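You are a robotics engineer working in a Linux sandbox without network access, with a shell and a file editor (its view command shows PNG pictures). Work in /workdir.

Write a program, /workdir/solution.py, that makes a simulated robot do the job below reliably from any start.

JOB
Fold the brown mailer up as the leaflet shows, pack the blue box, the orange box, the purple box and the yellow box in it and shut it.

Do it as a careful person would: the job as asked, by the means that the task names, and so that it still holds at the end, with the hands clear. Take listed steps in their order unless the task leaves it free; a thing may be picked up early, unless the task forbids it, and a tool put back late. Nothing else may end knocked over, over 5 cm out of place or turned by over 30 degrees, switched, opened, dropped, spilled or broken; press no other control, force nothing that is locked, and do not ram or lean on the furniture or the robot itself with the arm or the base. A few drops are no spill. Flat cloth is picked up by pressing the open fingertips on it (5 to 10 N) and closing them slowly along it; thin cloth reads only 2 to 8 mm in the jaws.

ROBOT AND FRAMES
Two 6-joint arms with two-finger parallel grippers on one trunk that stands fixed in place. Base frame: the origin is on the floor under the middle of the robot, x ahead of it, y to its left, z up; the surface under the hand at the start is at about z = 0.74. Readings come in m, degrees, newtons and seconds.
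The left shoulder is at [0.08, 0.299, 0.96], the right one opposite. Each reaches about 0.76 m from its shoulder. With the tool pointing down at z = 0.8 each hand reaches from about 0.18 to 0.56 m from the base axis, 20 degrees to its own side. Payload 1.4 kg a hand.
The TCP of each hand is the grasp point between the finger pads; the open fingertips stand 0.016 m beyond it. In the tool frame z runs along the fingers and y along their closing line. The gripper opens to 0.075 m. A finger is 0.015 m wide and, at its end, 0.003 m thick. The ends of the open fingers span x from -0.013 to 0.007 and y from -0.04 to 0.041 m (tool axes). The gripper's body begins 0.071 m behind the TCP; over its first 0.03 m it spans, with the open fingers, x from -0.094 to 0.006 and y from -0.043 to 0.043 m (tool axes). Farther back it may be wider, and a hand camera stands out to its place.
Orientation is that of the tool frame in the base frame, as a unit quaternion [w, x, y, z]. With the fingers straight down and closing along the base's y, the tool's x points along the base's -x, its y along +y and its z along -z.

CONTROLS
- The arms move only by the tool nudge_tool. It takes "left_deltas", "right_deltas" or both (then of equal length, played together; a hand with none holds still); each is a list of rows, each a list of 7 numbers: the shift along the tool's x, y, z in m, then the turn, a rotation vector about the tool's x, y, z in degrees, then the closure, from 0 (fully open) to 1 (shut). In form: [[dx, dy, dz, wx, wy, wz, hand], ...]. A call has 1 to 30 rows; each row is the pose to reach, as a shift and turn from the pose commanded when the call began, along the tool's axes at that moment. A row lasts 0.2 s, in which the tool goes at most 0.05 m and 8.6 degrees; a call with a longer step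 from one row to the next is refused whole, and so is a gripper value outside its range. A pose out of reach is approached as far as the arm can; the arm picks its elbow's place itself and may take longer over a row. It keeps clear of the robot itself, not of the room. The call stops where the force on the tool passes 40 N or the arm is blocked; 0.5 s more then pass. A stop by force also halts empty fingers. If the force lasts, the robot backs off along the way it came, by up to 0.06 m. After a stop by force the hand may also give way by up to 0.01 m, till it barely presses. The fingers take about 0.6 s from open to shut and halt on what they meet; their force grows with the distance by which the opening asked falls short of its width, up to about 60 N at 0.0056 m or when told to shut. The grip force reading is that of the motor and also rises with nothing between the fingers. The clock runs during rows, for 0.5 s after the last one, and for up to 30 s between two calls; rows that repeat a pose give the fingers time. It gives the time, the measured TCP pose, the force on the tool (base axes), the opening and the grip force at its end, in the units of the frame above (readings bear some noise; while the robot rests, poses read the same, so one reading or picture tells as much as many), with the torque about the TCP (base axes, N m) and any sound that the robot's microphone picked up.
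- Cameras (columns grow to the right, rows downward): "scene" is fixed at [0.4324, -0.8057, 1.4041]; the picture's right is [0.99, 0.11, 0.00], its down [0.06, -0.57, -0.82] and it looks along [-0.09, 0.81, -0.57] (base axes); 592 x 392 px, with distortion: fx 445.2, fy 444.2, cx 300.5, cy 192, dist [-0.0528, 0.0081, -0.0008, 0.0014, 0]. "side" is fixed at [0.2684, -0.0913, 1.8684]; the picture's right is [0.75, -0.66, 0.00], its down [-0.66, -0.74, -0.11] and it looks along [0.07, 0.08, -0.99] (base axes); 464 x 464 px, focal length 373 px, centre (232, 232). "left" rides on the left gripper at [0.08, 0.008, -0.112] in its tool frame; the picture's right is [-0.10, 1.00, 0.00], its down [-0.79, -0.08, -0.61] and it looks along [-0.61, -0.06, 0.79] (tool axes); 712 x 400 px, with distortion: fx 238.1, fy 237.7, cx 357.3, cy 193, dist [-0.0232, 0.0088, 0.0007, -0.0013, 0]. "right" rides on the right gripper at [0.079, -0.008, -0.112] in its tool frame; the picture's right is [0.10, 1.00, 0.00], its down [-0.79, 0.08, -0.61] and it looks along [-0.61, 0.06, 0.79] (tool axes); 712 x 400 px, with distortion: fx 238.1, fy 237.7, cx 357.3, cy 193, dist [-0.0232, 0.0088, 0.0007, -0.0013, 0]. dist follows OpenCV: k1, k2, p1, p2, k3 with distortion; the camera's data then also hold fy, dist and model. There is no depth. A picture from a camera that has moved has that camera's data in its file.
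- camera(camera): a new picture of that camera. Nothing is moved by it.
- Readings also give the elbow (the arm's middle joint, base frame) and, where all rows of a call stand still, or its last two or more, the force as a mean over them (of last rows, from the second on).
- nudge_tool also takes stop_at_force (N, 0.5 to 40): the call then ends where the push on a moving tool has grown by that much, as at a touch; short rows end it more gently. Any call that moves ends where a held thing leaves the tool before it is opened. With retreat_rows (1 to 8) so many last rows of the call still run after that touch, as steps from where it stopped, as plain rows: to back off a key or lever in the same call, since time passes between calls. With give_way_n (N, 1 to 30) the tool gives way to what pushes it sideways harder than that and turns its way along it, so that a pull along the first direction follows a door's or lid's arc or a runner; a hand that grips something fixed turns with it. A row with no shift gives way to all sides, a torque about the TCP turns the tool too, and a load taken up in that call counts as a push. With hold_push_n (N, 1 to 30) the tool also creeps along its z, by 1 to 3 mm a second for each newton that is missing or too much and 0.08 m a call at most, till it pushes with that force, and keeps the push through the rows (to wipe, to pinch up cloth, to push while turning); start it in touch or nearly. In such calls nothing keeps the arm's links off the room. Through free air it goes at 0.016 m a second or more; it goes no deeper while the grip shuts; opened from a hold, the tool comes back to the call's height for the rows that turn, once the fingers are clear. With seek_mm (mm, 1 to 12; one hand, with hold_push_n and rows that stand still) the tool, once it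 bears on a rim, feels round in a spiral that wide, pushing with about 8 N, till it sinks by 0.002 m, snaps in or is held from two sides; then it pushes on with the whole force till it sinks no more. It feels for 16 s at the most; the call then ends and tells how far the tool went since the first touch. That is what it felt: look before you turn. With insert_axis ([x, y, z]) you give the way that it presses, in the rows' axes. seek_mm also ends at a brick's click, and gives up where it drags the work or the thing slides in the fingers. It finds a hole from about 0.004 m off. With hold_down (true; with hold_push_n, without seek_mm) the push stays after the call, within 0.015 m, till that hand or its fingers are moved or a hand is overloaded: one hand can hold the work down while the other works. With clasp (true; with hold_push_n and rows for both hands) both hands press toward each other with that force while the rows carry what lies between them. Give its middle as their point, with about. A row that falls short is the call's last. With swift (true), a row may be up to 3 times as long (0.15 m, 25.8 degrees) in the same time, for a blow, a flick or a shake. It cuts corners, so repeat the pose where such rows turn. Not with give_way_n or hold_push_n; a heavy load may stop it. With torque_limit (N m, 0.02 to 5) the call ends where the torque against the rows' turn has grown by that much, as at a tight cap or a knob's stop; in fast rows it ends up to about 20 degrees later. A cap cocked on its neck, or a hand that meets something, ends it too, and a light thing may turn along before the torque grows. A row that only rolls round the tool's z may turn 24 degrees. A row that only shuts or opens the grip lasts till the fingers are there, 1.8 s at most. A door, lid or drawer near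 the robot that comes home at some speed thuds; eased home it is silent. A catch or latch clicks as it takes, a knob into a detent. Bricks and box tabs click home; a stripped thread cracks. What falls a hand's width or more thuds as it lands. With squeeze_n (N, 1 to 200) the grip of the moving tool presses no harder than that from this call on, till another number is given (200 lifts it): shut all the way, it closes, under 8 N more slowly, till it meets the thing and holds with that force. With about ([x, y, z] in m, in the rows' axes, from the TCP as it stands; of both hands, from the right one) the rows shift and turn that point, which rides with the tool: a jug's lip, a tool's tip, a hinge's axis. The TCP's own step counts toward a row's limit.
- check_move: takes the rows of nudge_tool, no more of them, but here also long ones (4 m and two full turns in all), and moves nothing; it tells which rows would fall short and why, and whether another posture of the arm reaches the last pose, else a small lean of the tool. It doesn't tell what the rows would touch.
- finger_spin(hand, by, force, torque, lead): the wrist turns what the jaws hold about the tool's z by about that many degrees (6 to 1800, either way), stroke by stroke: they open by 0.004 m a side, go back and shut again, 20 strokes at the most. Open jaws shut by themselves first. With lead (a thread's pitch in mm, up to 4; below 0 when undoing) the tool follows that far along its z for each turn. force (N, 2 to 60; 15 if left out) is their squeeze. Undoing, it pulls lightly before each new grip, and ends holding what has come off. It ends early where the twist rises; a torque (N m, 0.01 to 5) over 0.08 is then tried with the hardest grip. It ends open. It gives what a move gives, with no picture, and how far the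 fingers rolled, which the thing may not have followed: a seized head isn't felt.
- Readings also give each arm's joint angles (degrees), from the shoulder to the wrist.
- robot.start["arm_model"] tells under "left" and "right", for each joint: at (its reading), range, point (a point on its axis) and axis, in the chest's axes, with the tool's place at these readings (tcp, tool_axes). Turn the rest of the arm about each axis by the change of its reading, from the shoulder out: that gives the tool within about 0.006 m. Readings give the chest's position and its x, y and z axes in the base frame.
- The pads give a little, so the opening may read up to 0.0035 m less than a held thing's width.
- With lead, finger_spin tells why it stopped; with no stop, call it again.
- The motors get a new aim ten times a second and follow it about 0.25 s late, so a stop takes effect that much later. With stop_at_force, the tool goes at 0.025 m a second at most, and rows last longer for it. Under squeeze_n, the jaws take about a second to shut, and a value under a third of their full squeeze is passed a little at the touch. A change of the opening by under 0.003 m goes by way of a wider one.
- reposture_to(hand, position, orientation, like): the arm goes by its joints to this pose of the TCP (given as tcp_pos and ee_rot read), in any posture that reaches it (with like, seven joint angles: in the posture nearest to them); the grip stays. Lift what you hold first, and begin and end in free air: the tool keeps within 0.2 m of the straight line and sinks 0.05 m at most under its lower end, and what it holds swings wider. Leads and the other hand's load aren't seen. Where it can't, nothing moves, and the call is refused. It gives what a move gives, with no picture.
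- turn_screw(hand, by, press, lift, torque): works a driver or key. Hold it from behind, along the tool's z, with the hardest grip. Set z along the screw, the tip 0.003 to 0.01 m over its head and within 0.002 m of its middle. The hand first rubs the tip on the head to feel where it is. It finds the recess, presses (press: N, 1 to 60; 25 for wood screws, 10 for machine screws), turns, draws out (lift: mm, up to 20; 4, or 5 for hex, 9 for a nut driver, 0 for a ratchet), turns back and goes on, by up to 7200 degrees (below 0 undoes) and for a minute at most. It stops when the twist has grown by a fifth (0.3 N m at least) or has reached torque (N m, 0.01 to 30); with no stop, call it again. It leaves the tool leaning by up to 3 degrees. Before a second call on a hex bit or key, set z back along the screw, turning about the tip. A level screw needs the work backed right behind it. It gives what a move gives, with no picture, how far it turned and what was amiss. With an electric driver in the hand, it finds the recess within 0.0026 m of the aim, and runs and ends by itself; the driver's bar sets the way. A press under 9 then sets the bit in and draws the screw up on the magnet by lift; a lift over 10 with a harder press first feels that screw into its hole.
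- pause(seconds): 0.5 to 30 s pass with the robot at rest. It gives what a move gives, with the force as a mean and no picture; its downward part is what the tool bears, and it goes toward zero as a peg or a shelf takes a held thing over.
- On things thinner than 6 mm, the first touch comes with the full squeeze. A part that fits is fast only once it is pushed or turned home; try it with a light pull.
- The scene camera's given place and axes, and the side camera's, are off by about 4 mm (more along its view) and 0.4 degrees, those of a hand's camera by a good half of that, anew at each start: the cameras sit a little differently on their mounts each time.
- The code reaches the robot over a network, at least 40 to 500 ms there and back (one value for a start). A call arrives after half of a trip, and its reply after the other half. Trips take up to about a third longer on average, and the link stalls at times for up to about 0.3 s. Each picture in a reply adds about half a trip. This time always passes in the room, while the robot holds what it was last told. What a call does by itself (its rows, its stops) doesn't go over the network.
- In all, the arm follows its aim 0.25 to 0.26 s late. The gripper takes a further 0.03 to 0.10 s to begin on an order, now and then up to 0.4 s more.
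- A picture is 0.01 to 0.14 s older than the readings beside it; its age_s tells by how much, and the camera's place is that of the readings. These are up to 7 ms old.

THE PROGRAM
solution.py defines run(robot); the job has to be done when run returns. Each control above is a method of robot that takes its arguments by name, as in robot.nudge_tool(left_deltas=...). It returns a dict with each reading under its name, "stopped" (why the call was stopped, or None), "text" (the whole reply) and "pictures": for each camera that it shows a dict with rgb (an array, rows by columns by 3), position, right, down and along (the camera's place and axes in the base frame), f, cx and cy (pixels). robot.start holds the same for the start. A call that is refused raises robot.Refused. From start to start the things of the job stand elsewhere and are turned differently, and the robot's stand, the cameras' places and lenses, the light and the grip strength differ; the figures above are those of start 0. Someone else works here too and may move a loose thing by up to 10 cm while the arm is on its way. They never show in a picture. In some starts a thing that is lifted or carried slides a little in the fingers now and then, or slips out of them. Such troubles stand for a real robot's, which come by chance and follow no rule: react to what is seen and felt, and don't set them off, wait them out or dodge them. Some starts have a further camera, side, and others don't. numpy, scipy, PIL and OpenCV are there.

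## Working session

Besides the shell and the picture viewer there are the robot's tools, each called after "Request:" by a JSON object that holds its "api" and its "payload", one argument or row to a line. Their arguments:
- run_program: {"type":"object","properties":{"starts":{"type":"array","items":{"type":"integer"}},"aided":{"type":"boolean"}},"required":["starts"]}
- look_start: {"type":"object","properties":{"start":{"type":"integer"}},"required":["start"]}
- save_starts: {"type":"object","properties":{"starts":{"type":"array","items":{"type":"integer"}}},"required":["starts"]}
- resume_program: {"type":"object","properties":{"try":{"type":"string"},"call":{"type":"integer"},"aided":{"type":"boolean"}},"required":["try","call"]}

Start 0 reads:
time_s: 0.0
left_tcp_pos: [0.3653, 0.2749, 0.9528]
left_ee_rot: [0.002, 0.001, 1.0, -0.004]
left_contact_force: [0.2, 0.4, -1.3]
left_wrist_torque: [0.0, 0.0, 0.04]
left_finger_gap: 0.075
left_finger_force: 0.1
left_joint angles: [3.9, 17.1, 0.0, 91.0, 71.6, 89.5, 3.8]
left_elbow: [0.1569, 0.293, 1.212]
right_tcp_pos: [0.2706, -0.0419, 0.9536]
right_ee_rot: [0.005, -0.003, 1.0, 0.002]
right_contact_force: [-0.5, -1.1, -0.3]
right_wrist_torque: [0.01, 0.01, -0.04]
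right_finger_gap: 0.075
right_finger_force: 0.0
right_joint angles: [45.5, 19.6, 0.0, 87.4, 72.5, 90.3, 45.2]
right_elbow: [0.1362, -0.222, 1.209]
chest position: [-0.0001, 0.0001, 0.9599]
chest axes: [[1.0, 0.0, 0.0], [0.0, 1.0, 0.0], [0.0, 0.0, 1.0]]
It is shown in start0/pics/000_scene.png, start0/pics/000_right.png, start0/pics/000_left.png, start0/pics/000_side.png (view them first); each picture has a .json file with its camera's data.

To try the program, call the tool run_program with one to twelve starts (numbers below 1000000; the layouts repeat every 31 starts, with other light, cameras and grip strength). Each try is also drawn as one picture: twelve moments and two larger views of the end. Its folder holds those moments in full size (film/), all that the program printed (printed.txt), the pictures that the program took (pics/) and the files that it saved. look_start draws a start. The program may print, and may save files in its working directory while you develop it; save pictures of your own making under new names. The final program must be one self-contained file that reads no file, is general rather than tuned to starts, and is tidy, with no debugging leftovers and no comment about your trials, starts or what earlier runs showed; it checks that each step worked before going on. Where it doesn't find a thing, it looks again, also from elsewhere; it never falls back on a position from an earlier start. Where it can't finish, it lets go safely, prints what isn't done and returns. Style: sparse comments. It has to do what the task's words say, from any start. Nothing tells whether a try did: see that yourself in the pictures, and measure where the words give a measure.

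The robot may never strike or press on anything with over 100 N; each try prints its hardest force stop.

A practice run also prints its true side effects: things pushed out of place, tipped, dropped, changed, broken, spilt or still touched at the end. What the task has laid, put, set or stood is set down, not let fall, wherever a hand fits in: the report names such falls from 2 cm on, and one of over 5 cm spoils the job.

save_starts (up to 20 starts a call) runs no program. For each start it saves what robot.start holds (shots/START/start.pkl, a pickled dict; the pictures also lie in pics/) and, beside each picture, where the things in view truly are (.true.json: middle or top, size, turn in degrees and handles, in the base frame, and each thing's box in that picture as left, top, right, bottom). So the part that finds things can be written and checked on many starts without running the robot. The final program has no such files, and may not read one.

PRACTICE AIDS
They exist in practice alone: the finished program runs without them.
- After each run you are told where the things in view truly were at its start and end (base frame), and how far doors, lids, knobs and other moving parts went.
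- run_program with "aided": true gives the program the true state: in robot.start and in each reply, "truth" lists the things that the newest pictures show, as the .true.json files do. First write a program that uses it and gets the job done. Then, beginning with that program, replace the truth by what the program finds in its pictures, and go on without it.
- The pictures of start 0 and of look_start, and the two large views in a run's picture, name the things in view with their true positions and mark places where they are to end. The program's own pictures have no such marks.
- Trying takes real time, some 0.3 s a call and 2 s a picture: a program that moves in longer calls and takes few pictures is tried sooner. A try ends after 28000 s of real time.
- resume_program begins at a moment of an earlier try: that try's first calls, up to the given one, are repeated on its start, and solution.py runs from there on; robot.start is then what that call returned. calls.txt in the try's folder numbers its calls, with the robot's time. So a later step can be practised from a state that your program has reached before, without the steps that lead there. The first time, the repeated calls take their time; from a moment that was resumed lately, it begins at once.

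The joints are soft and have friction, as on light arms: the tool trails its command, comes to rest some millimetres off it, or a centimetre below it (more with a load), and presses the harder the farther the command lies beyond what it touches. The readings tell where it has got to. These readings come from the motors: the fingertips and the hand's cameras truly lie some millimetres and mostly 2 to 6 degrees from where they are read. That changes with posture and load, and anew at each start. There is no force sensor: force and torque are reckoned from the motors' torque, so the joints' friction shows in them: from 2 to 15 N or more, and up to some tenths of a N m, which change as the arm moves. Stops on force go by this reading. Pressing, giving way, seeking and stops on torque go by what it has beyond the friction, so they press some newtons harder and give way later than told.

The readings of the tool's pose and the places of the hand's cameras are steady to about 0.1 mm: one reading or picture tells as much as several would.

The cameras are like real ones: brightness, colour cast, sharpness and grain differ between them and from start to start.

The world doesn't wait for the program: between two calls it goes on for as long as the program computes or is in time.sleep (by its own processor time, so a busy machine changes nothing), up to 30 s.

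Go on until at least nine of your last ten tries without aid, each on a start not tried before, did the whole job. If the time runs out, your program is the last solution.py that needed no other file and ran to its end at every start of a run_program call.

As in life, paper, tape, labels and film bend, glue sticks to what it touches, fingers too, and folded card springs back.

```bash
cd /workdir; ls -laR . | head -50; cat start0/pics/*.json; nproc; free -g; python3 -V; pip list 2>/dev/null
```

```text
.:
total 16
drwxr-xr-x  4 agent agent 4096 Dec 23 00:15 .
drwxr-xr-x 22 root  root  4096 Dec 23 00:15 ..
drwxr-xr-x  2 agent agent 4096 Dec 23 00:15 pics
drwxr-xr-x  3 agent agent 4096 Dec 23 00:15 start0

./pics:
total 8
drwxr-xr-x 2 agent agent 4096 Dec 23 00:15 .
drwxr-xr-x 4 agent agent 4096 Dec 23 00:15 ..

./start0:
total 12
drwxr-xr-x 3 agent agent 4096 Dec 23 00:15 .
drwxr-xr-x 4 agent agent 4096 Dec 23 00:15 ..
drwxr-xr-x 2 agent agent 4096 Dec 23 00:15 pics

./start0/pics:
total 1516
drwxr-xr-x 2 agent agent   4096 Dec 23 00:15 .
drwxr-xr-x 3 agent agent   4096 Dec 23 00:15 ..
-rw-r--r-- 1 agent agent    273 Jan  1  1970 000_left.json
-rw-r--r-- 1 agent agent 394448 Jan  1  1970 000_left.png
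-rw-r--r-- 1 agent agent    275 Jan  1  1970 000_right.json
-rw-r--r-- 1 agent agent 453307 Jan  1  1970 000_right.png
-rw-r--r-- 1 agent agent    276 Jan  1  1970 000_scene.json
-rw-r--r-- 1 agent agent 346181 Jan  1  1970 000_scene.png
-rw-r--r-- 1 agent agent    197 Jan  1  1970 000_side.json
-rw-r--r-- 1 agent agent 325595 Jan  1  1970 000_side.png
{"position": [0.2854, 0.2847, 1.064], "right": [0.1, 0.995, -0.0081], "down": [0.7844, -0.0738, 0.6158], "along": [0.6121, -0.0679, -0.7878], "f": 238.1, "cx": 357.3, "cy": 193.0, "fy": 237.7, "dist": [-0.0232, 0.0088, 0.0007, -0.0013, 0], "model": "radial", "age_s": 0.05}{"position": [0.1898, -0.0512, 1.0654], "right": [-0.1031, 0.9946, 0.002], "down": [0.7806, 0.0797, 0.62], "along": [0.6165, 0.0655, -0.7846], "f": 238.1, "cx": 357.3, "cy": 193.0, "fy": 237.7, "dist": [-0.0232, 0.0088, 0.0007, -0.0013, 0], "model": "radial", "age_s": 0.021}{"position": [0.4324, -0.8057, 1.4041], "right": [0.9944, 0.1054, 0.0], "down": [0.0606, -0.5718, -0.8182], "along": [-0.0862, 0.8136, -0.575], "f": 445.2, "cx": 300.5, "cy": 192.0, "fy": 444.2, "dist": [-0.0528, 0.0081, -0.0008, 0.0014, 0], "model": "radial", "age_s": 0.036}{"position": [0.2684, -0.0913, 1.8684], "right": [0.7476, -0.6641, 0.0], "down": [-0.6602, -0.7432, -0.1091], "along": [0.0724, 0.0815, -0.994], "f": 372.9, "cx": 232.0, "cy": 232.0, "age_s": 0.05}2
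               total        used        free      shared  buff/cache   available
Mem:               3           0           3           0           0           3
Swap:              0           0           0
Python 3.13.15
```

View /workdir/start0/pics/000_scene.png

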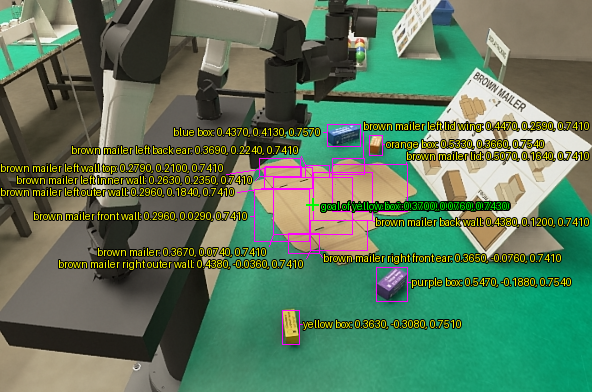

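View /workdir/start0/pics/000_side.png

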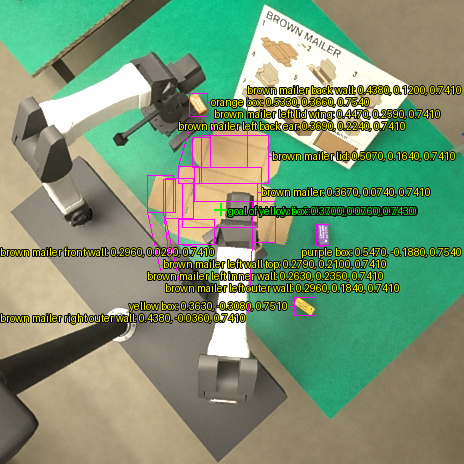

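View /workdir/start0/pics/000_left.png

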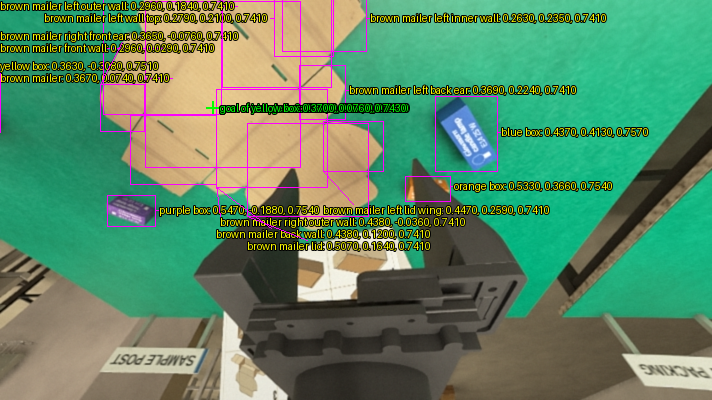

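View /workdir/start0/pics/000_right.png

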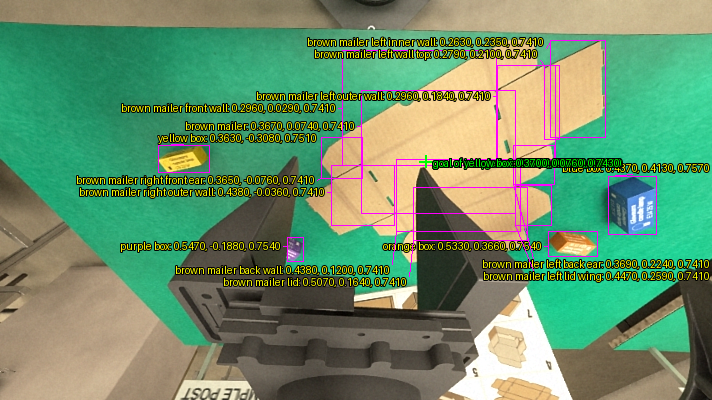

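Request:
{"api": "save_starts", "payload": {
  "starts": [0,1,2,3,4,5,6,7,8,9,10,11,12,13,14,15,16,17,18,19]
}}

```text
shots/0: start.pkl, pics/000_scene.true.json, pics/000_right.true.json, pics/000_left.true.json, pics/000_side.true.json
shots/1: start.pkl, pics/000_scene.true.json, pics/000_right.true.json, pics/000_left.true.json, pics/000_side.true.json
shots/2: start.pkl, pics/000_scene.true.json, pics/000_right.true.json, pics/000_left.true.json, pics/000_side.true.json
shots/3: start.pkl, pics/000_scene.true.json, pics/000_right.true.json, pics/000_left.true.json, pics/000_side.true.json
shots/4: start.pkl, pics/000_scene.true.json, pics/000_right.true.json, pics/000_left.true.json, pics/000_side.true.json
shots/5: start.pkl, pics/000_scene.true.json, pics/000_right.true.json, pics/000_left.true.json, pics/000_side.true.json
shots/6: start.pkl, pics/000_scene.true.json, pics/000_right.true.json, pics/000_left.true.json, pics/000_side.true.json
shots/7: start.pkl, pics/000_scene.true.json, pics/000_right.true.json, pics/000_left.true.json, pics/000_side.true.json
shots/8: start.pkl, pics/000_scene.true.json, pics/000_right.true.json, pics/000_left.true.json, pics/000_side.true.json
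shots/9: start.pkl, pics/000_scene.true.json, pics/000_right.true.json, pics/000_left.true.json, pics/000_side.true.json
shots/10: start.pkl, pics/000_scene.true.json, pics/000_right.true.json, pics/000_left.true.json, pics/000_side.true.json
shots/11: start.pkl, pics/000_scene.true.json, pics/000_right.true.json, pics/000_left.true.json, pics/000_side.true.json
shots/12: start.pkl, pics/000_scene.true.json, pics/000_right.true.json, pics/000_left.true.json, pics/000_side.true.json
shots/13: start.pkl, pics/000_scene.true.json, pics/000_right.true.json, pics/000_left.true.json, pics/000_side.true.json
shots/14: start.pkl, pics/000_scene.true.json, pics/000_right.true.json, pics/000_left.true.json, pics/000_side.true.json
shots/15: start.pkl, pics/000_scene.true.json, pics/000_right.true.json, pics/000_left.true.json, pics/000_side.true.json
shots/16: start.pkl, pics/000_scene.true.json, pics/000_right.true.json, pics/000_left.true.json, pics/000_side.true.json
shots/17: start.pkl, pics/000_scene.true.json, pics/000_right.true.json, pics/000_left.true.json, pics/000_side.true.json
shots/18: start.pkl, pics/000_scene.true.json, pics/000_right.true.json, pics/000_left.true.json, pics/000_side.true.json
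shots/19: start.pkl, pics/000_scene.true.json, pics/000_right.true.json, pics/000_left.true.json, pics/000_side.true.json
```

Request:
{"api": "save_starts", "payload": {
  "starts": [20,21,22,23,24,25,26,27,28,29,30]
}}

```text
shots/20: start.pkl, pics/000_scene.true.json, pics/000_right.true.json, pics/000_left.true.json, pics/000_side.true.json
shots/21: start.pkl, pics/000_scene.true.json, pics/000_right.true.json, pics/000_left.true.json, pics/000_side.true.json
shots/22: start.pkl, pics/000_scene.true.json, pics/000_right.true.json, pics/000_left.true.json, pics/000_side.true.json
shots/23: start.pkl, pics/000_scene.true.json, pics/000_right.true.json, pics/000_left.true.json, pics/000_side.true.json
shots/24: start.pkl, pics/000_scene.true.json, pics/000_right.true.json, pics/000_left.true.json, pics/000_side.true.json
shots/25: start.pkl, pics/000_scene.true.json, pics/000_right.true.json, pics/000_left.true.json, pics/000_side.true.json
shots/26: start.pkl, pics/000_scene.true.json, pics/000_right.true.json, pics/000_left.true.json, pics/000_side.true.json
shots/27: start.pkl, pics/000_scene.true.json, pics/000_right.true.json, pics/000_left.true.json, pics/000_side.true.json
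shots/28: start.pkl, pics/000_scene.true.json, pics/000_right.true.json, pics/000_left.true.json, pics/000_side.true.json
shots/29: start.pkl, pics/000_scene.true.json, pics/000_right.true.json, pics/000_left.true.json, pics/000_side.true.json
shots/30: start.pkl, pics/000_scene.true.json, pics/000_right.true.json, pics/000_left.true.json, pics/000_side.true.json
```

```bash
cd /workdir; ls -la shots/0 shots/0/pics; cat shots/0/pics/000_scene.true.json; echo; python3 -c "
import pickle,pprint
d=pickle.load(open('shots/0/start.pkl','rb'))
for k,v in d.items():
    if k=='pictures':
        for c,p in v.items(): print(c,{a:(b if a!='rgb' else b.shape) for a,b in p.items()})
    else: print(k); pprint.pprint(v,width=200)
"; python3 -c "
import numpy,scipy,cv2,PIL;print(numpy.__version__,scipy.__version__,cv2.__version__,PIL.__version__)
import importlib
for m in ['matplotlib','mujoco','sklearn','skimage','torch','numba']:
    try: importlib.import_module(m);print(m,'ok')
    except Exception as e: print(m,'no')
"; which gcc g++ cc clang
```

```text
shots/0:
total 3000
drwxr-xr-x  3 agent agent    4096 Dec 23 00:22 .
drwxr-xr-x 33 agent agent    4096 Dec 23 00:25 ..
drwxr-xr-x  2 agent agent    4096 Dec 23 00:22 pics
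-rw-r--r--  1 agent agent 3056285 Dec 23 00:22 start.pkl

shots/0/pics:
total 1492
drwxr-xr-x 2 agent agent   4096 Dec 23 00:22 .
drwxr-xr-x 3 agent agent   4096 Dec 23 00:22 ..
-rw-r--r-- 1 agent agent    273 Jan  1  1970 000_left.json
-rw-r--r-- 1 agent agent 380341 Jan  1  1970 000_left.png
-rw-r--r-- 1 agent agent   3293 Jan  1  1970 000_left.true.json
-rw-r--r-- 1 agent agent    275 Jan  1  1970 000_right.json
-rw-r--r-- 1 agent agent 449220 Jan  1  1970 000_right.png
-rw-r--r-- 1 agent agent   3299 Jan  1  1970 000_right.true.json
-rw-r--r-- 1 agent agent    276 Jan  1  1970 000_scene.json
-rw-r--r-- 1 agent agent 329749 Jan  1  1970 000_scene.png
-rw-r--r-- 1 agent agent   3304 Jan  1  1970 000_scene.true.json
-rw-r--r-- 1 agent agent    197 Jan  1  1970 000_side.json
-rw-r--r-- 1 agent agent 319515 Jan  1  1970 000_side.png
-rw-r--r-- 1 agent agent   3245 Jan  1  1970 000_side.true.json
{"time_s": 0.0, "things": [{"name": "brown mailer", "centre": [0.367, 0.074, 0.741], "size": [0.206, 0.113, 0.003], "yaw": -57.0, "tilt": 0, "foot_top_z": [0.74, 0.743], "box": [273, 177, 352, 234]}, {"name": "blue box", "centre": [0.437, 0.413, 0.757], "size": [0.096, 0.035, 0.035], "yaw": -144.0, "tilt": 0, "foot_top_z": [0.74, 0.775], "box": [327, 124, 360, 146]}, {"name": "brown mailer inside", "top": [0.37, 0.076, 0.743], "size": [0.162, 0.086], "yaw": -57.0}, {"name": "orange box", "centre": [0.533, 0.366, 0.754], "size": [0.062, 0.028, 0.028], "yaw": -100.0, "tilt": 0, "foot_top_z": [0.74, 0.768], "box": [369, 135, 382, 155]}, {"name": "purple box", "centre": [0.547, -0.188, 0.754], "size": [0.062, 0.028, 0.028], "yaw": 52.0, "tilt": 0, "foot_top_z": [0.74, 0.768], "box": [376, 267, 407, 301]}, {"name": "yellow box", "centre": [0.363, -0.308, 0.751], "size": [0.058, 0.022,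 0.022], "yaw": 104.0, "tilt": 0, "foot_top_z": [0.74, 0.762], "box": [282, 310, 299, 344]}, {"name": "brown mailer left back ear", "centre": [0.369, 0.224, 0.741], "handles": [[0.355, 0.238, 0.741]], "moves": "turns", "axis": [0.84, 0.54, 0.0], "pivot": [0.384, 0.204, 0.741], "now": 0.0, "shut_open": [90.0, 0.0], "box": [305, 165, 329, 177]}, {"name": "brown mailer front wall", "centre": [0.296, 0.029, 0.741], "moves": "turns", "axis": [-0.54, 0.84, 0.0], "pivot": [0.319, 0.043, 0.741], "now": 0.0, "shut_open": [90.0, 0.0], "box": [254, 189, 309, 241]}, {"name": "brown mailer left lid wing", "centre": [0.447, 0.259, 0.741], "handles": [[0.447, 0.281, 0.741]], "moves": "turns", "axis": [0.84, 0.54, 0.0], "pivot": [0.455, 0.241, 0.741], "now": 0.0, "shut_open": [90.0, 0.0], "box": [332, 158, 364, 174]}, {"name": "brown mailer right front ear", "centre": [0.365, -0.076, 0.741], "handles": [[0.379, -0.09, 0.741]], "moves": "turns", "axis": [-0.84, -0.54, 0.0], "pivot": [0.35, -0.056, 0.741], "now": -0.0, "shut_open": [90.0, 0.0], "box": [288, 233, 319, 253]}, {"name": "brown mailer left wall top", "centre": [0.279, 0.21, 0.741], "moves": "turns", "axis": [0.84, 0.54, 0.0], "pivot": [0.281, 0.207, 0.741], "now": 0.0, "shut_open": [90.0, 0.0], "box": [265, 166, 301, 176]}, {"name": "brown mailer left inner wall", "centre": [0.263, 0.235, 0.741], "handles": [[0.252, 0.252, 0.741]], "moves": "turns", "axis": [0.84, 0.54, 0.0], "pivot": [0.277, 0.213, 0.741], "now": 0.0, "shut_open": [90.0, 0.0], "box": [259, 158, 300, 176]}, {"name": "brown mailer left outer wall", "centre": [0.296, 0.184, 0.741], "moves": "turns", "axis": [0.84, 0.54, 0.0], "pivot": [0.311, 0.161, 0.741], "now": -0.0, "shut_open": [90.0, 0.0], "box": [264, 167, 312, 188]}, {"name": "brown mailer right outer wall",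 "centre": [0.438, -0.036, 0.741], "moves": "turns", "axis": [-0.84, -0.54, 0.0], "pivot": [0.423, -0.013, 0.741], "now": -0.0, "shut_open": [90.0, 0.0], "box": [310, 220, 367, 250]}, {"name": "brown mailer back wall", "centre": [0.438, 0.12, 0.741], "moves": "turns", "axis": [0.54, -0.84, 0.0], "pivot": [0.414, 0.105, 0.741], "now": -0.0, "shut_open": [90.0, 0.0], "box": [313, 172, 372, 220]}, {"name": "brown mailer lid", "centre": [0.507, 0.164, 0.741], "moves": "turns", "axis": [0.54, -0.84, 0.0], "pivot": [0.461, 0.134, 0.741], "now": -0.0, "shut_open": [90.0, 0.0], "box": [332, 164, 407, 211]}]}
stopped
None
text
('time_s: 0.0\n'
 'left_tcp_pos: [0.3653, 0.2749, 0.9528]\n'
 'left_ee_rot: [0.002, 0.001, 1.0, -0.004]\n'
 'left_contact_force: [0.2, 0.4, -1.3]\n'
 'left_wrist_torque: [0.0, 0.0, 0.04]\n'
 'left_finger_gap: 0.075\n'
 'left_finger_force: 0.1\n'
 'left_joint angles: [3.9, 17.1, 0.0, 91.0, 71.6, 89.5, 3.8]\n'
 'left_elbow: [0.1569, 0.293, 1.212]\n'
 'right_tcp_pos: [0.2706, -0.0419, 0.9536]\n'
 'right_ee_rot: [0.005, -0.003, 1.0, 0.002]\n'
 'right_contact_force: [-0.5, -1.1, -0.3]\n'
 'right_wrist_torque: [0.01, 0.01, -0.04]\n'
 'right_finger_gap: 0.075\n'
 'right_finger_force: 0.0\n'
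 'right_joint angles: [45.5, 19.6, 0.0, 87.4, 72.5, 90.3, 45.2]\n'
 'right_elbow: [0.1362, -0.222, 1.209]\n'
 'chest position: [-0.0001, 0.0001, 0.9599]\n'
 'chest axes: [[1.0, 0.0, 0.0], [0.0, 1.0, 0.0], [0.0, 0.0, 1.0]]')
time_s
0.0
left_tcp_pos
[0.3653, 0.2749, 0.9528]
left_ee_rot
[0.002, 0.001, 1.0, -0.004]
left_contact_force
[0.2, 0.4, -1.3]
left_wrist_torque
[0.0, 0.0, 0.04]
left_finger_gap
0.075
left_finger_force
0.1
left_joint angles
[3.9, 17.1, 0.0, 91.0, 71.6, 89.5, 3.8]
left_elbow
[0.1569, 0.293, 1.212]
right_tcp_pos
[0.2706, -0.0419, 0.9536]
right_ee_rot
[0.005, -0.003, 1.0, 0.002]
right_contact_force
[-0.5, -1.1, -0.3]
right_wrist_torque
[0.01, 0.01, -0.04]
right_finger_gap
0.075
right_finger_force
0.0
right_joint angles
[45.5, 19.6, 0.0, 87.4, 72.5, 90.3, 45.2]
right_elbow
[0.1362, -0.222, 1.209]
chest position
[-0.0001, 0.0001, 0.9599]
chest axes
[[1.0, 0.0, 0.0], [0.0, 1.0, 0.0], [0.0, 0.0, 1.0]]
scene {'position': array([ 0.4324, -0.8057,  1.4041]), 'right': array([0.9944, 0.1054, 0.    ]), 'down': array([ 0.0606, -0.5718, -0.8182]), 'along': array([-0.0862,  0.8136, -0.575 ]), 'f': 445.2, 'cx': 300.5, 'cy': 192.0, 'fy': 444.2, 'dist': array([-0.0528,  0.0081, -0.0008,  0.0014,  0.    ]), 'model': 'radial', 'age_s': 0.036, 'rgb': (392, 592, 3)}
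right {'position': array([ 0.1898, -0.0512,  1.0654]), 'right': array([-0.1031,  0.9946,  0.002 ]), 'down': array([0.7806, 0.0797, 0.62  ]), 'along': array([ 0.6165,  0.0655, -0.7846]), 'f': 238.1, 'cx': 357.3, 'cy': 193.0, 'fy': 237.7, 'dist': array([-0.0232,  0.0088,  0.0007, -0.0013,  0.    ]), 'model': 'radial', 'age_s': 0.021, 'rgb': (400, 712, 3)}
left {'position': array([0.2854, 0.2847, 1.064 ]), 'right': array([ 0.1   ,  0.995 , -0.0081]), 'down': array([ 0.7844, -0.0738,  0.6158]), 'along': array([ 0.6121, -0.0679, -0.7878]), 'f': 238.1, 'cx': 357.3, 'cy': 193.0, 'fy': 237.7, 'dist': array([-0.0232,  0.0088,  0.0007, -0.0013,  0.    ]), 'model': 'radial', 'age_s': 0.05, 'rgb': (400, 712, 3)}
side {'position': array([ 0.2684, -0.0913,  1.8684]), 'right': array([ 0.7476, -0.6641,  0.    ]), 'down': array([-0.6602, -0.7432, -0.1091]), 'along': array([ 0.0724,  0.0815, -0.994 ]), 'f': 372.9, 'cx': 232.0, 'cy': 232.0, 'age_s': 0.05, 'rgb': (464, 464, 3)}
arm_model
{'left': {'at': [3.88, 17.06, 0.0, 91.04, 71.64, 89.53, 3.82],
          'axis': [[0.0, 0.0, -1.0], [0.0677, 0.9977, 0.0], [0.0, 0.0, 0.0], [0.0677, 0.9977, 0.0], [0.0677, 0.9977, 0.0], [0.9977, -0.0677, 0.0045], [-0.004, 0.0085, 1.0]],
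          'point': [[0.06, 0.3, -0.0409], [0.08, 0.2986, 0.0], [0.08, 0.2986, 0.0], [0.1572, 0.2934, 0.2524], [0.4082, 0.2764, 0.2333], [0.4479, 0.2737, 0.1595], [0.4086, 0.2761, 0.124]],
          'range': [[-148.0, 173.0], [-88.0, 118.0], [0.0, 0.0], [2.0, 175.0], [-88.0, 88.0], [2.0, 178.0], [-118.0, 118.0]],
          'slides': [False, False, False, False, False, False, False],
          'tcp': [0.3652, 0.275, -0.0072],
          'tool_axes': [[-1.0, 0.001, -0.004], [0.001, 1.0, -0.0085], [0.004, -0.0085, -1.0]]},
 'right': {'at': [45.55, 19.63, 0.0, 87.4, 72.47, 90.29, 45.16],
           'axis': [[0.0, 0.0, 1.0], [-0.7139, 0.7003, 0.0], [0.0, 0.0, 0.0], [-0.7139, 0.7003, 0.0], [-0.7139, 0.7003, 0.0], [-0.7003, -0.7138, -0.0088], [0.0097, 0.0027, -1.0]],
           'point': [[0.06, -0.3, -0.0409], [0.074, -0.2857, 0.0], [0.074, -0.2857, 0.0], [0.1361, -0.2224, 0.2487], [0.3124, -0.0426, 0.2343], [0.3406, -0.014, 0.1606], [0.3133, -0.0421, 0.125]],
           'range': [[-148.0, 173.0], [-88.0, 118.0], [0.0, 0.0], [2.0, 175.0], [-88.0, 88.0], [2.0, 178.0], [-118.0, 118.0]],
           'slides': [False, False, False, False, False, False, False],
           'tcp': [0.2705, -0.042, -0.0064],
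           'tool_axes': [[-0.9999, -0.0068, -0.0097], [-0.0068, 1.0, 0.0027], [0.0097, 0.0027, -1.0]]}}
2.3.5 1.16.1 4.12.0 12.3.0
matplotlib no
mujoco ok
sklearn no
skimage no
torch no
numba nowhich: no gcc in (/usr/local/sbin:/usr/local/bin:/usr/sbin:/usr/bin:/sbin:/bin)
which: no g++ in (/usr/local/sbin:/usr/local/bin:/usr/sbin:/usr/bin:/sbin:/bin)
which: no cc in (/usr/local/sbin:/usr/local/bin:/usr/sbin:/usr/bin:/sbin:/bin)
which: no clang in (/usr/local/sbin:/usr/local/bin:/usr/sbin:/usr/bin:/sbin:/bin)
```

```bash
cd /workdir; mkdir -p v; cat > mont.py <<'E'
import sys,cv2,numpy as np
def mont(files,cols,scale=1,out='v/m.png'):
    ims=[cv2.imread(f) if isinstance(f,str) else f for f in files]
    ims=[cv2.resize(i,None,fx=scale,fy=scale,interpolation=cv2.INTER_AREA if scale<1 else cv2.INTER_CUBIC) for i in ims]
    h=max(i.shape[0] for i in ims);w=max(i.shape[1] for i in ims)
    rows=(len(ims)+cols-1)//cols
    M=np.zeros((rows*h,cols*w,3),np.uint8)
    for k,i in enumerate(ims):
        M[k//cols*h:k//cols*h+i.shape[0],k%cols*w:k%cols*w+i.shape[1]]=i
        if isinstance(files[k],str): cv2.putText(M,files[k][-32:],(k%cols*w+3,k//cols*h+12),0,0.4,(0,255,255),1)
    cv2.imwrite(out,M)
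if __name__=='__main__':
    mont(sys.argv[4:],int(sys.argv[1]),float(sys.argv[2]),sys.argv[3])
E
python3 mont.py 4 0.75 v/a.png shots/{0..15}/pics/000_scene.png; python3 mont.py 4 0.9 v/b.png shots/{0..15}/pics/000_side.png
python3 -c "
import json,glob
for s in range(31):
    T={}
    for f in glob.glob(f'shots/{s}/pics/*.true.json'):
        for t in json.load(open(f))['things']: T[t['name']]=t
    m=T['brown mailer'];print(s,m['centre'],m['size'],m['yaw'],T['brown mailer inside']['size'], len(T))
    for n,t in T.items():
        if 'mailer' not in n: print('     ',n,t['centre'],t['size'],t['yaw'])
"; python3 -c "import mujoco;print(mujoco.__version__)"
```

```text
0 [0.367, 0.074, 0.741] [0.206, 0.113, 0.003] -57.0 [0.162, 0.086] 16
      blue box [0.437, 0.413, 0.757] [0.096, 0.035, 0.035] -144.0
      orange box [0.533, 0.366, 0.754] [0.062, 0.028, 0.028] -100.0
      purple box [0.547, -0.188, 0.754] [0.062, 0.028, 0.028] 52.0
      yellow box [0.363, -0.308, 0.751] [0.058, 0.022, 0.022] 104.0
1 [0.363, -0.055, 0.741] [0.206, 0.113, 0.003] -78.0 [0.162, 0.086] 16
      blue box [0.485, 0.222, 0.757] [0.096, 0.035, 0.035] 90.0
      orange box [0.466, 0.354, 0.754] [0.062, 0.028, 0.028] -106.0
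      purple box [0.545, -0.231, 0.754] [0.062, 0.028, 0.028] -30.0
      yellow box [0.418, -0.349, 0.751] [0.058, 0.022, 0.022] 141.0
2 [0.44, 0.054, 0.741] [0.206, 0.113, 0.003] -103.0 [0.162, 0.086] 16
      blue box [0.383, 0.377, 0.757] [0.096, 0.035, 0.035] -138.0
      orange box [0.609, 0.283, 0.754] [0.062, 0.028, 0.028] 18.0
      purple box [0.306, -0.275, 0.754] [0.062, 0.028, 0.028] 67.0
      yellow box [0.458, -0.296, 0.751] [0.058, 0.022, 0.022] -3.0
3 [0.37, -0.067, 0.741] [0.206, 0.113, 0.003] -55.0 [0.162, 0.086] 16
      blue box [0.466, 0.239, 0.757] [0.096, 0.035, 0.035] 107.0
      orange box [0.302, 0.238, 0.754] [0.062, 0.028, 0.028] 122.0
      purple box [0.27, -0.422, 0.754] [0.062, 0.028, 0.028] -116.0
      yellow box [0.513, -0.409, 0.751] [0.058, 0.022, 0.022] 100.0
4 [0.295, -0.005, 0.741] [0.206, 0.113, 0.003] -83.0 [0.162, 0.086] 16
      blue box [0.448, 0.279, 0.757] [0.096, 0.035, 0.035] -79.0
      orange box [0.321, 0.304, 0.754] [0.062, 0.028, 0.028] 77.0
      purple box [0.204, -0.248, 0.754] [0.062, 0.028, 0.028] 33.0
      yellow box [0.406, -0.206, 0.751] [0.058, 0.022, 0.022] 57.0
5 [0.328, 0.032, 0.741] [0.206, 0.113, 0.003] -102.0 [0.162, 0.086] 16
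      blue box [0.43, 0.297, 0.757] [0.096, 0.035, 0.035] -4.0
      orange box [0.603, 0.184, 0.754] [0.062, 0.028, 0.028] -43.0
      purple box [0.421, -0.238, 0.754] [0.062, 0.028, 0.028] 96.0
      yellow box [0.333, -0.266, 0.751] [0.058, 0.022, 0.022] -62.0
6 [0.38, 0.057, 0.741] [0.206, 0.113, 0.003] -78.0 [0.162, 0.086] 16
      blue box [0.453, 0.329, 0.757] [0.096, 0.035, 0.035] 51.0
      orange box [0.591, 0.3, 0.754] [0.062, 0.028, 0.028] 28.0
      purple box [0.433, -0.343, 0.754] [0.062, 0.028, 0.028] 9.0
      yellow box [0.514, -0.324, 0.751] [0.058, 0.022, 0.022] 166.0
7 [0.419, -0.109, 0.741] [0.206, 0.113, 0.003] -35.0 [0.162, 0.086] 16
      blue box [0.484, 0.28, 0.757] [0.096, 0.035, 0.035] -108.0
      orange box [0.323, 0.123, 0.754] [0.062, 0.028, 0.028] -156.0
      purple box [0.393, -0.367, 0.754] [0.062, 0.028, 0.028] -44.0
      yellow box [0.335, -0.277, 0.751] [0.058, 0.022, 0.022] 162.0
8 [0.461, 0.014, 0.741] [0.206, 0.113, 0.003] -58.0 [0.162, 0.086] 16
      blue box [0.61, 0.316, 0.757] [0.096, 0.035, 0.035] 64.0
      orange box [0.43, 0.379, 0.754] [0.062, 0.028, 0.028] 144.0
      purple box [0.487, -0.268, 0.754] [0.062, 0.028, 0.028] 41.0
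      yellow box [0.464, -0.439, 0.751] [0.058, 0.022, 0.022] 135.0
9 [0.389, 0.063, 0.741] [0.206, 0.113, 0.003] -79.0 [0.162, 0.086] 16
      blue box [0.495, 0.326, 0.757] [0.096, 0.035, 0.035] -93.0
      orange box [0.639, 0.275, 0.754] [0.062, 0.028, 0.028] -24.0
      purple box [0.523, -0.209, 0.754] [0.062, 0.028, 0.028] 57.0
      yellow box [0.402, -0.244, 0.751] [0.058, 0.022, 0.022] 69.0
10 [0.355, 0.032, 0.741] [0.206, 0.113, 0.003] -54.0 [0.162, 0.086] 16
      blue box [0.346, 0.28, 0.757] [0.096, 0.035, 0.035] -55.0
      orange box [0.45, 0.386, 0.754] [0.062, 0.028, 0.028] -50.0
      purple box [0.281, -0.169, 0.754] [0.062, 0.028, 0.028] 47.0
      yellow box [0.342, -0.313, 0.751] [0.058, 0.022, 0.022] 75.0
11 [0.394, 0.121, 0.741] [0.206, 0.113, 0.003] -103.0 [0.162, 0.086] 16
      blue box [0.316, 0.445, 0.757] [0.096, 0.035, 0.035] -170.0
      orange box [0.612, 0.312, 0.754] [0.062, 0.028, 0.028] -84.0
      purple box [0.423, -0.171, 0.754] [0.062, 0.028, 0.028] -92.0
      yellow box [0.357, -0.213, 0.751] [0.058, 0.022, 0.022] 115.0
12 [0.303, -0.04, 0.741] [0.206, 0.113, 0.003] -77.0 [0.162, 0.086] 16
      blue box [0.481, 0.328, 0.757] [0.096, 0.035, 0.035] 70.0
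      orange box [0.544, 0.139, 0.754] [0.062, 0.028, 0.028] -26.0
      purple box [0.303, -0.332, 0.754] [0.062, 0.028, 0.028] -47.0
      yellow box [0.423, -0.278, 0.751] [0.058, 0.022, 0.022] -125.0
13 [0.329, 0.114, 0.741] [0.206, 0.113, 0.003] -119.0 [0.162, 0.086] 16
      blue box [0.368, 0.425, 0.757] [0.096, 0.035, 0.035] 41.0
      orange box [0.528, 0.255, 0.754] [0.062, 0.028, 0.028] 32.0
      purple box [0.559, -0.287, 0.754] [0.062, 0.028, 0.028] 93.0
      yellow box [0.32, -0.187, 0.751] [0.058, 0.022, 0.022] 55.0
14 [0.457, 0.137, 0.741] [0.206, 0.113, 0.003] -77.0 [0.162, 0.086] 16
      blue box [0.676, 0.428, 0.757] [0.096, 0.035, 0.035] -152.0
      orange box [0.489, 0.507, 0.754] [0.062, 0.028, 0.028] 141.0
      purple box [0.376, -0.104, 0.754] [0.062, 0.028, 0.028] 103.0
      yellow box [0.615, -0.133, 0.751] [0.058, 0.022, 0.022] 7.0
15 [0.341, 0.168, 0.741] [0.206, 0.113, 0.003] -101.0 [0.162, 0.086] 16
      blue box [0.291, 0.474, 0.757] [0.096, 0.035, 0.035] 106.0
      orange box [0.557, 0.378, 0.754] [0.062, 0.028, 0.028] -15.0
      purple box [0.609, -0.075, 0.754] [0.062, 0.028, 0.028] -32.0
      yellow box [0.285, -0.192, 0.751] [0.058, 0.022, 0.022] -76.0
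16 [0.4, -0.049, 0.741] [0.206, 0.113, 0.003] -89.0 [0.162, 0.086] 16
      blue box [0.457, 0.328, 0.757] [0.096, 0.035, 0.035] 102.0
      orange box [0.673, 0.11, 0.754] [0.062, 0.028, 0.028] -122.0
      purple box [0.667, -0.241, 0.754] [0.062, 0.028, 0.028] -167.0
      yellow box [0.552, -0.227, 0.751] [0.058, 0.022, 0.022] 33.0
17 [0.395, 0.001, 0.741] [0.206, 0.113, 0.003] -128.0 [0.162, 0.086] 16
      blue box [0.407, 0.263, 0.757] [0.096, 0.035, 0.035] -30.0
      orange box [0.542, 0.309, 0.754] [0.062, 0.028, 0.028] -77.0
      purple box [0.457, -0.299, 0.754] [0.062, 0.028, 0.028] -157.0
      yellow box [0.305, -0.433, 0.751] [0.058, 0.022, 0.022] -137.0
18 [0.335, -0.109, 0.741] [0.206, 0.113, 0.003] -73.0 [0.162, 0.086] 16
      blue box [0.214, 0.312, 0.757] [0.096, 0.035, 0.035] 15.0
      orange box [0.344, 0.295, 0.754] [0.062, 0.028, 0.028] -106.0
      purple box [0.267, -0.334, 0.754] [0.062, 0.028, 0.028] 67.0
      yellow box [0.34, -0.386, 0.751] [0.058, 0.022, 0.022] 147.0
19 [0.404, -0.068, 0.741] [0.206, 0.113, 0.003] -86.0 [0.162, 0.086] 16
      blue box [0.464, 0.223, 0.757] [0.096, 0.035, 0.035] 20.0
      orange box [0.689, 0.128, 0.754] [0.062, 0.028, 0.028] 89.0
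      purple box [0.429, -0.351, 0.754] [0.062, 0.028, 0.028] 35.0
      yellow box [0.626, -0.313, 0.751] [0.058, 0.022, 0.022] -39.0
20 [0.435, -0.082, 0.741] [0.206, 0.113, 0.003] -96.0 [0.162, 0.086] 16
      blue box [0.356, 0.226, 0.757] [0.096, 0.035, 0.035] -74.0
      orange box [0.506, 0.41, 0.754] [0.062, 0.028, 0.028] -15.0
      purple box [0.708, -0.268, 0.754] [0.062, 0.028, 0.028] 119.0
      yellow box [0.629, -0.376, 0.751] [0.058, 0.022, 0.022] 93.0
21 [0.39, -0.084, 0.741] [0.206, 0.113, 0.003] -55.0 [0.162, 0.086] 16
      blue box [0.357, 0.266, 0.757] [0.096, 0.035, 0.035] 21.0
      orange box [0.407, 0.18, 0.754] [0.062, 0.028, 0.028] 171.0
      purple box [0.33, -0.422, 0.754] [0.062, 0.028, 0.028] -114.0
      yellow box [0.542, -0.396, 0.751] [0.058, 0.022, 0.022] 27.0
22 [0.335, -0.052, 0.741] [0.206, 0.113, 0.003] -53.0 [0.162, 0.086] 16
      blue box [0.368, 0.373, 0.757] [0.096, 0.035, 0.035] -17.0
      orange box [0.507, 0.266, 0.754] [0.062, 0.028, 0.028] -105.0
      purple box [0.263, -0.328, 0.754] [0.062, 0.028, 0.028] -60.0
      yellow box [0.603, -0.243, 0.751] [0.058, 0.022, 0.022] -134.0
23 [0.471, 0.045, 0.741] [0.206, 0.113, 0.003] -92.0 [0.162, 0.086] 13
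      blue box [0.462, 0.346, 0.757] [0.096, 0.035, 0.035] -92.0
      orange box [0.62, 0.262, 0.754] [0.062, 0.028, 0.028] 72.0
      purple box [0.554, -0.219, 0.754] [0.062, 0.028, 0.028] -12.0
      yellow box [0.661, -0.149, 0.751] [0.058, 0.022, 0.022] -161.0
24 [0.465, -0.056, 0.741] [0.206, 0.113, 0.003] -130.0 [0.162, 0.086] 16
      blue box [0.383, 0.2, 0.757] [0.096, 0.035, 0.035] 48.0
      orange box [0.504, 0.227, 0.754] [0.062, 0.028, 0.028] -76.0
      purple box [0.337, -0.33, 0.754] [0.062, 0.028, 0.028] 138.0
      yellow box [0.512, -0.368, 0.751] [0.058, 0.022, 0.022] -176.0
25 [0.392, 0.004, 0.741] [0.206, 0.113, 0.003] -82.0 [0.162, 0.086] 16
      blue box [0.586, 0.296, 0.757] [0.096, 0.035, 0.035] 94.0
      orange box [0.395, 0.273, 0.754] [0.062, 0.028, 0.028] 25.0
      purple box [0.413, -0.335, 0.754] [0.062, 0.028, 0.028] 159.0
      yellow box [0.602, -0.182, 0.751] [0.058, 0.022, 0.022] -147.0
26 [0.441, -0.153, 0.741] [0.206, 0.113, 0.003] -30.0 [0.162, 0.086] 16
      blue box [0.472, 0.197, 0.757] [0.096, 0.035, 0.035] 60.0
      orange box [0.626, 0.141, 0.754] [0.062, 0.028, 0.028] -135.0
      purple box [0.344, -0.312, 0.754] [0.062, 0.028, 0.028] 113.0
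      yellow box [0.54, -0.414, 0.751] [0.058, 0.022, 0.022] 24.0
27 [0.418, 0.102, 0.741] [0.206, 0.113, 0.003] -89.0 [0.162, 0.086] 16
      blue box [0.583, 0.314, 0.757] [0.096, 0.035, 0.035] 171.0
      orange box [0.402, 0.42, 0.754] [0.062, 0.028, 0.028] -93.0
      purple box [0.579, -0.158, 0.754] [0.062, 0.028, 0.028] -143.0
      yellow box [0.417, -0.221, 0.751] [0.058, 0.022, 0.022] -18.0
28 [0.378, -0.059, 0.741] [0.206, 0.113, 0.003] 149.0 [0.162, 0.086] 16
      blue box [0.323, 0.246, 0.757] [0.096, 0.035, 0.035] -15.0
      orange box [0.459, 0.124, 0.754] [0.062, 0.028, 0.028] 152.0
      purple box [0.545, -0.36, 0.754] [0.062, 0.028, 0.028] 120.0
      yellow box [0.244, -0.381, 0.751] [0.058, 0.022, 0.022] -63.0
29 [0.444, 0.013, 0.741] [0.206, 0.113, 0.003] -62.0 [0.162, 0.086] 16
      blue box [0.429, 0.294, 0.757] [0.096, 0.035, 0.035] 45.0
      orange box [0.57, 0.333, 0.754] [0.062, 0.028, 0.028] 86.0
      purple box [0.457, -0.353, 0.754] [0.062, 0.028, 0.028] 55.0
      yellow box [0.531, -0.267, 0.751] [0.058, 0.022, 0.022] -31.0
30 [0.451, 0.077, 0.741] [0.206, 0.113, 0.003] 94.0 [0.162, 0.086] 16
      blue box [0.452, 0.384, 0.757] [0.096, 0.035, 0.035] -136.0
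      orange box [0.295, 0.353, 0.754] [0.062, 0.028, 0.028] -57.0
      purple box [0.413, -0.301, 0.754] [0.062, 0.028, 0.028] -93.0
      yellow box [0.273, -0.14, 0.751] [0.058, 0.022, 0.022] -2.0
3.10.0
```

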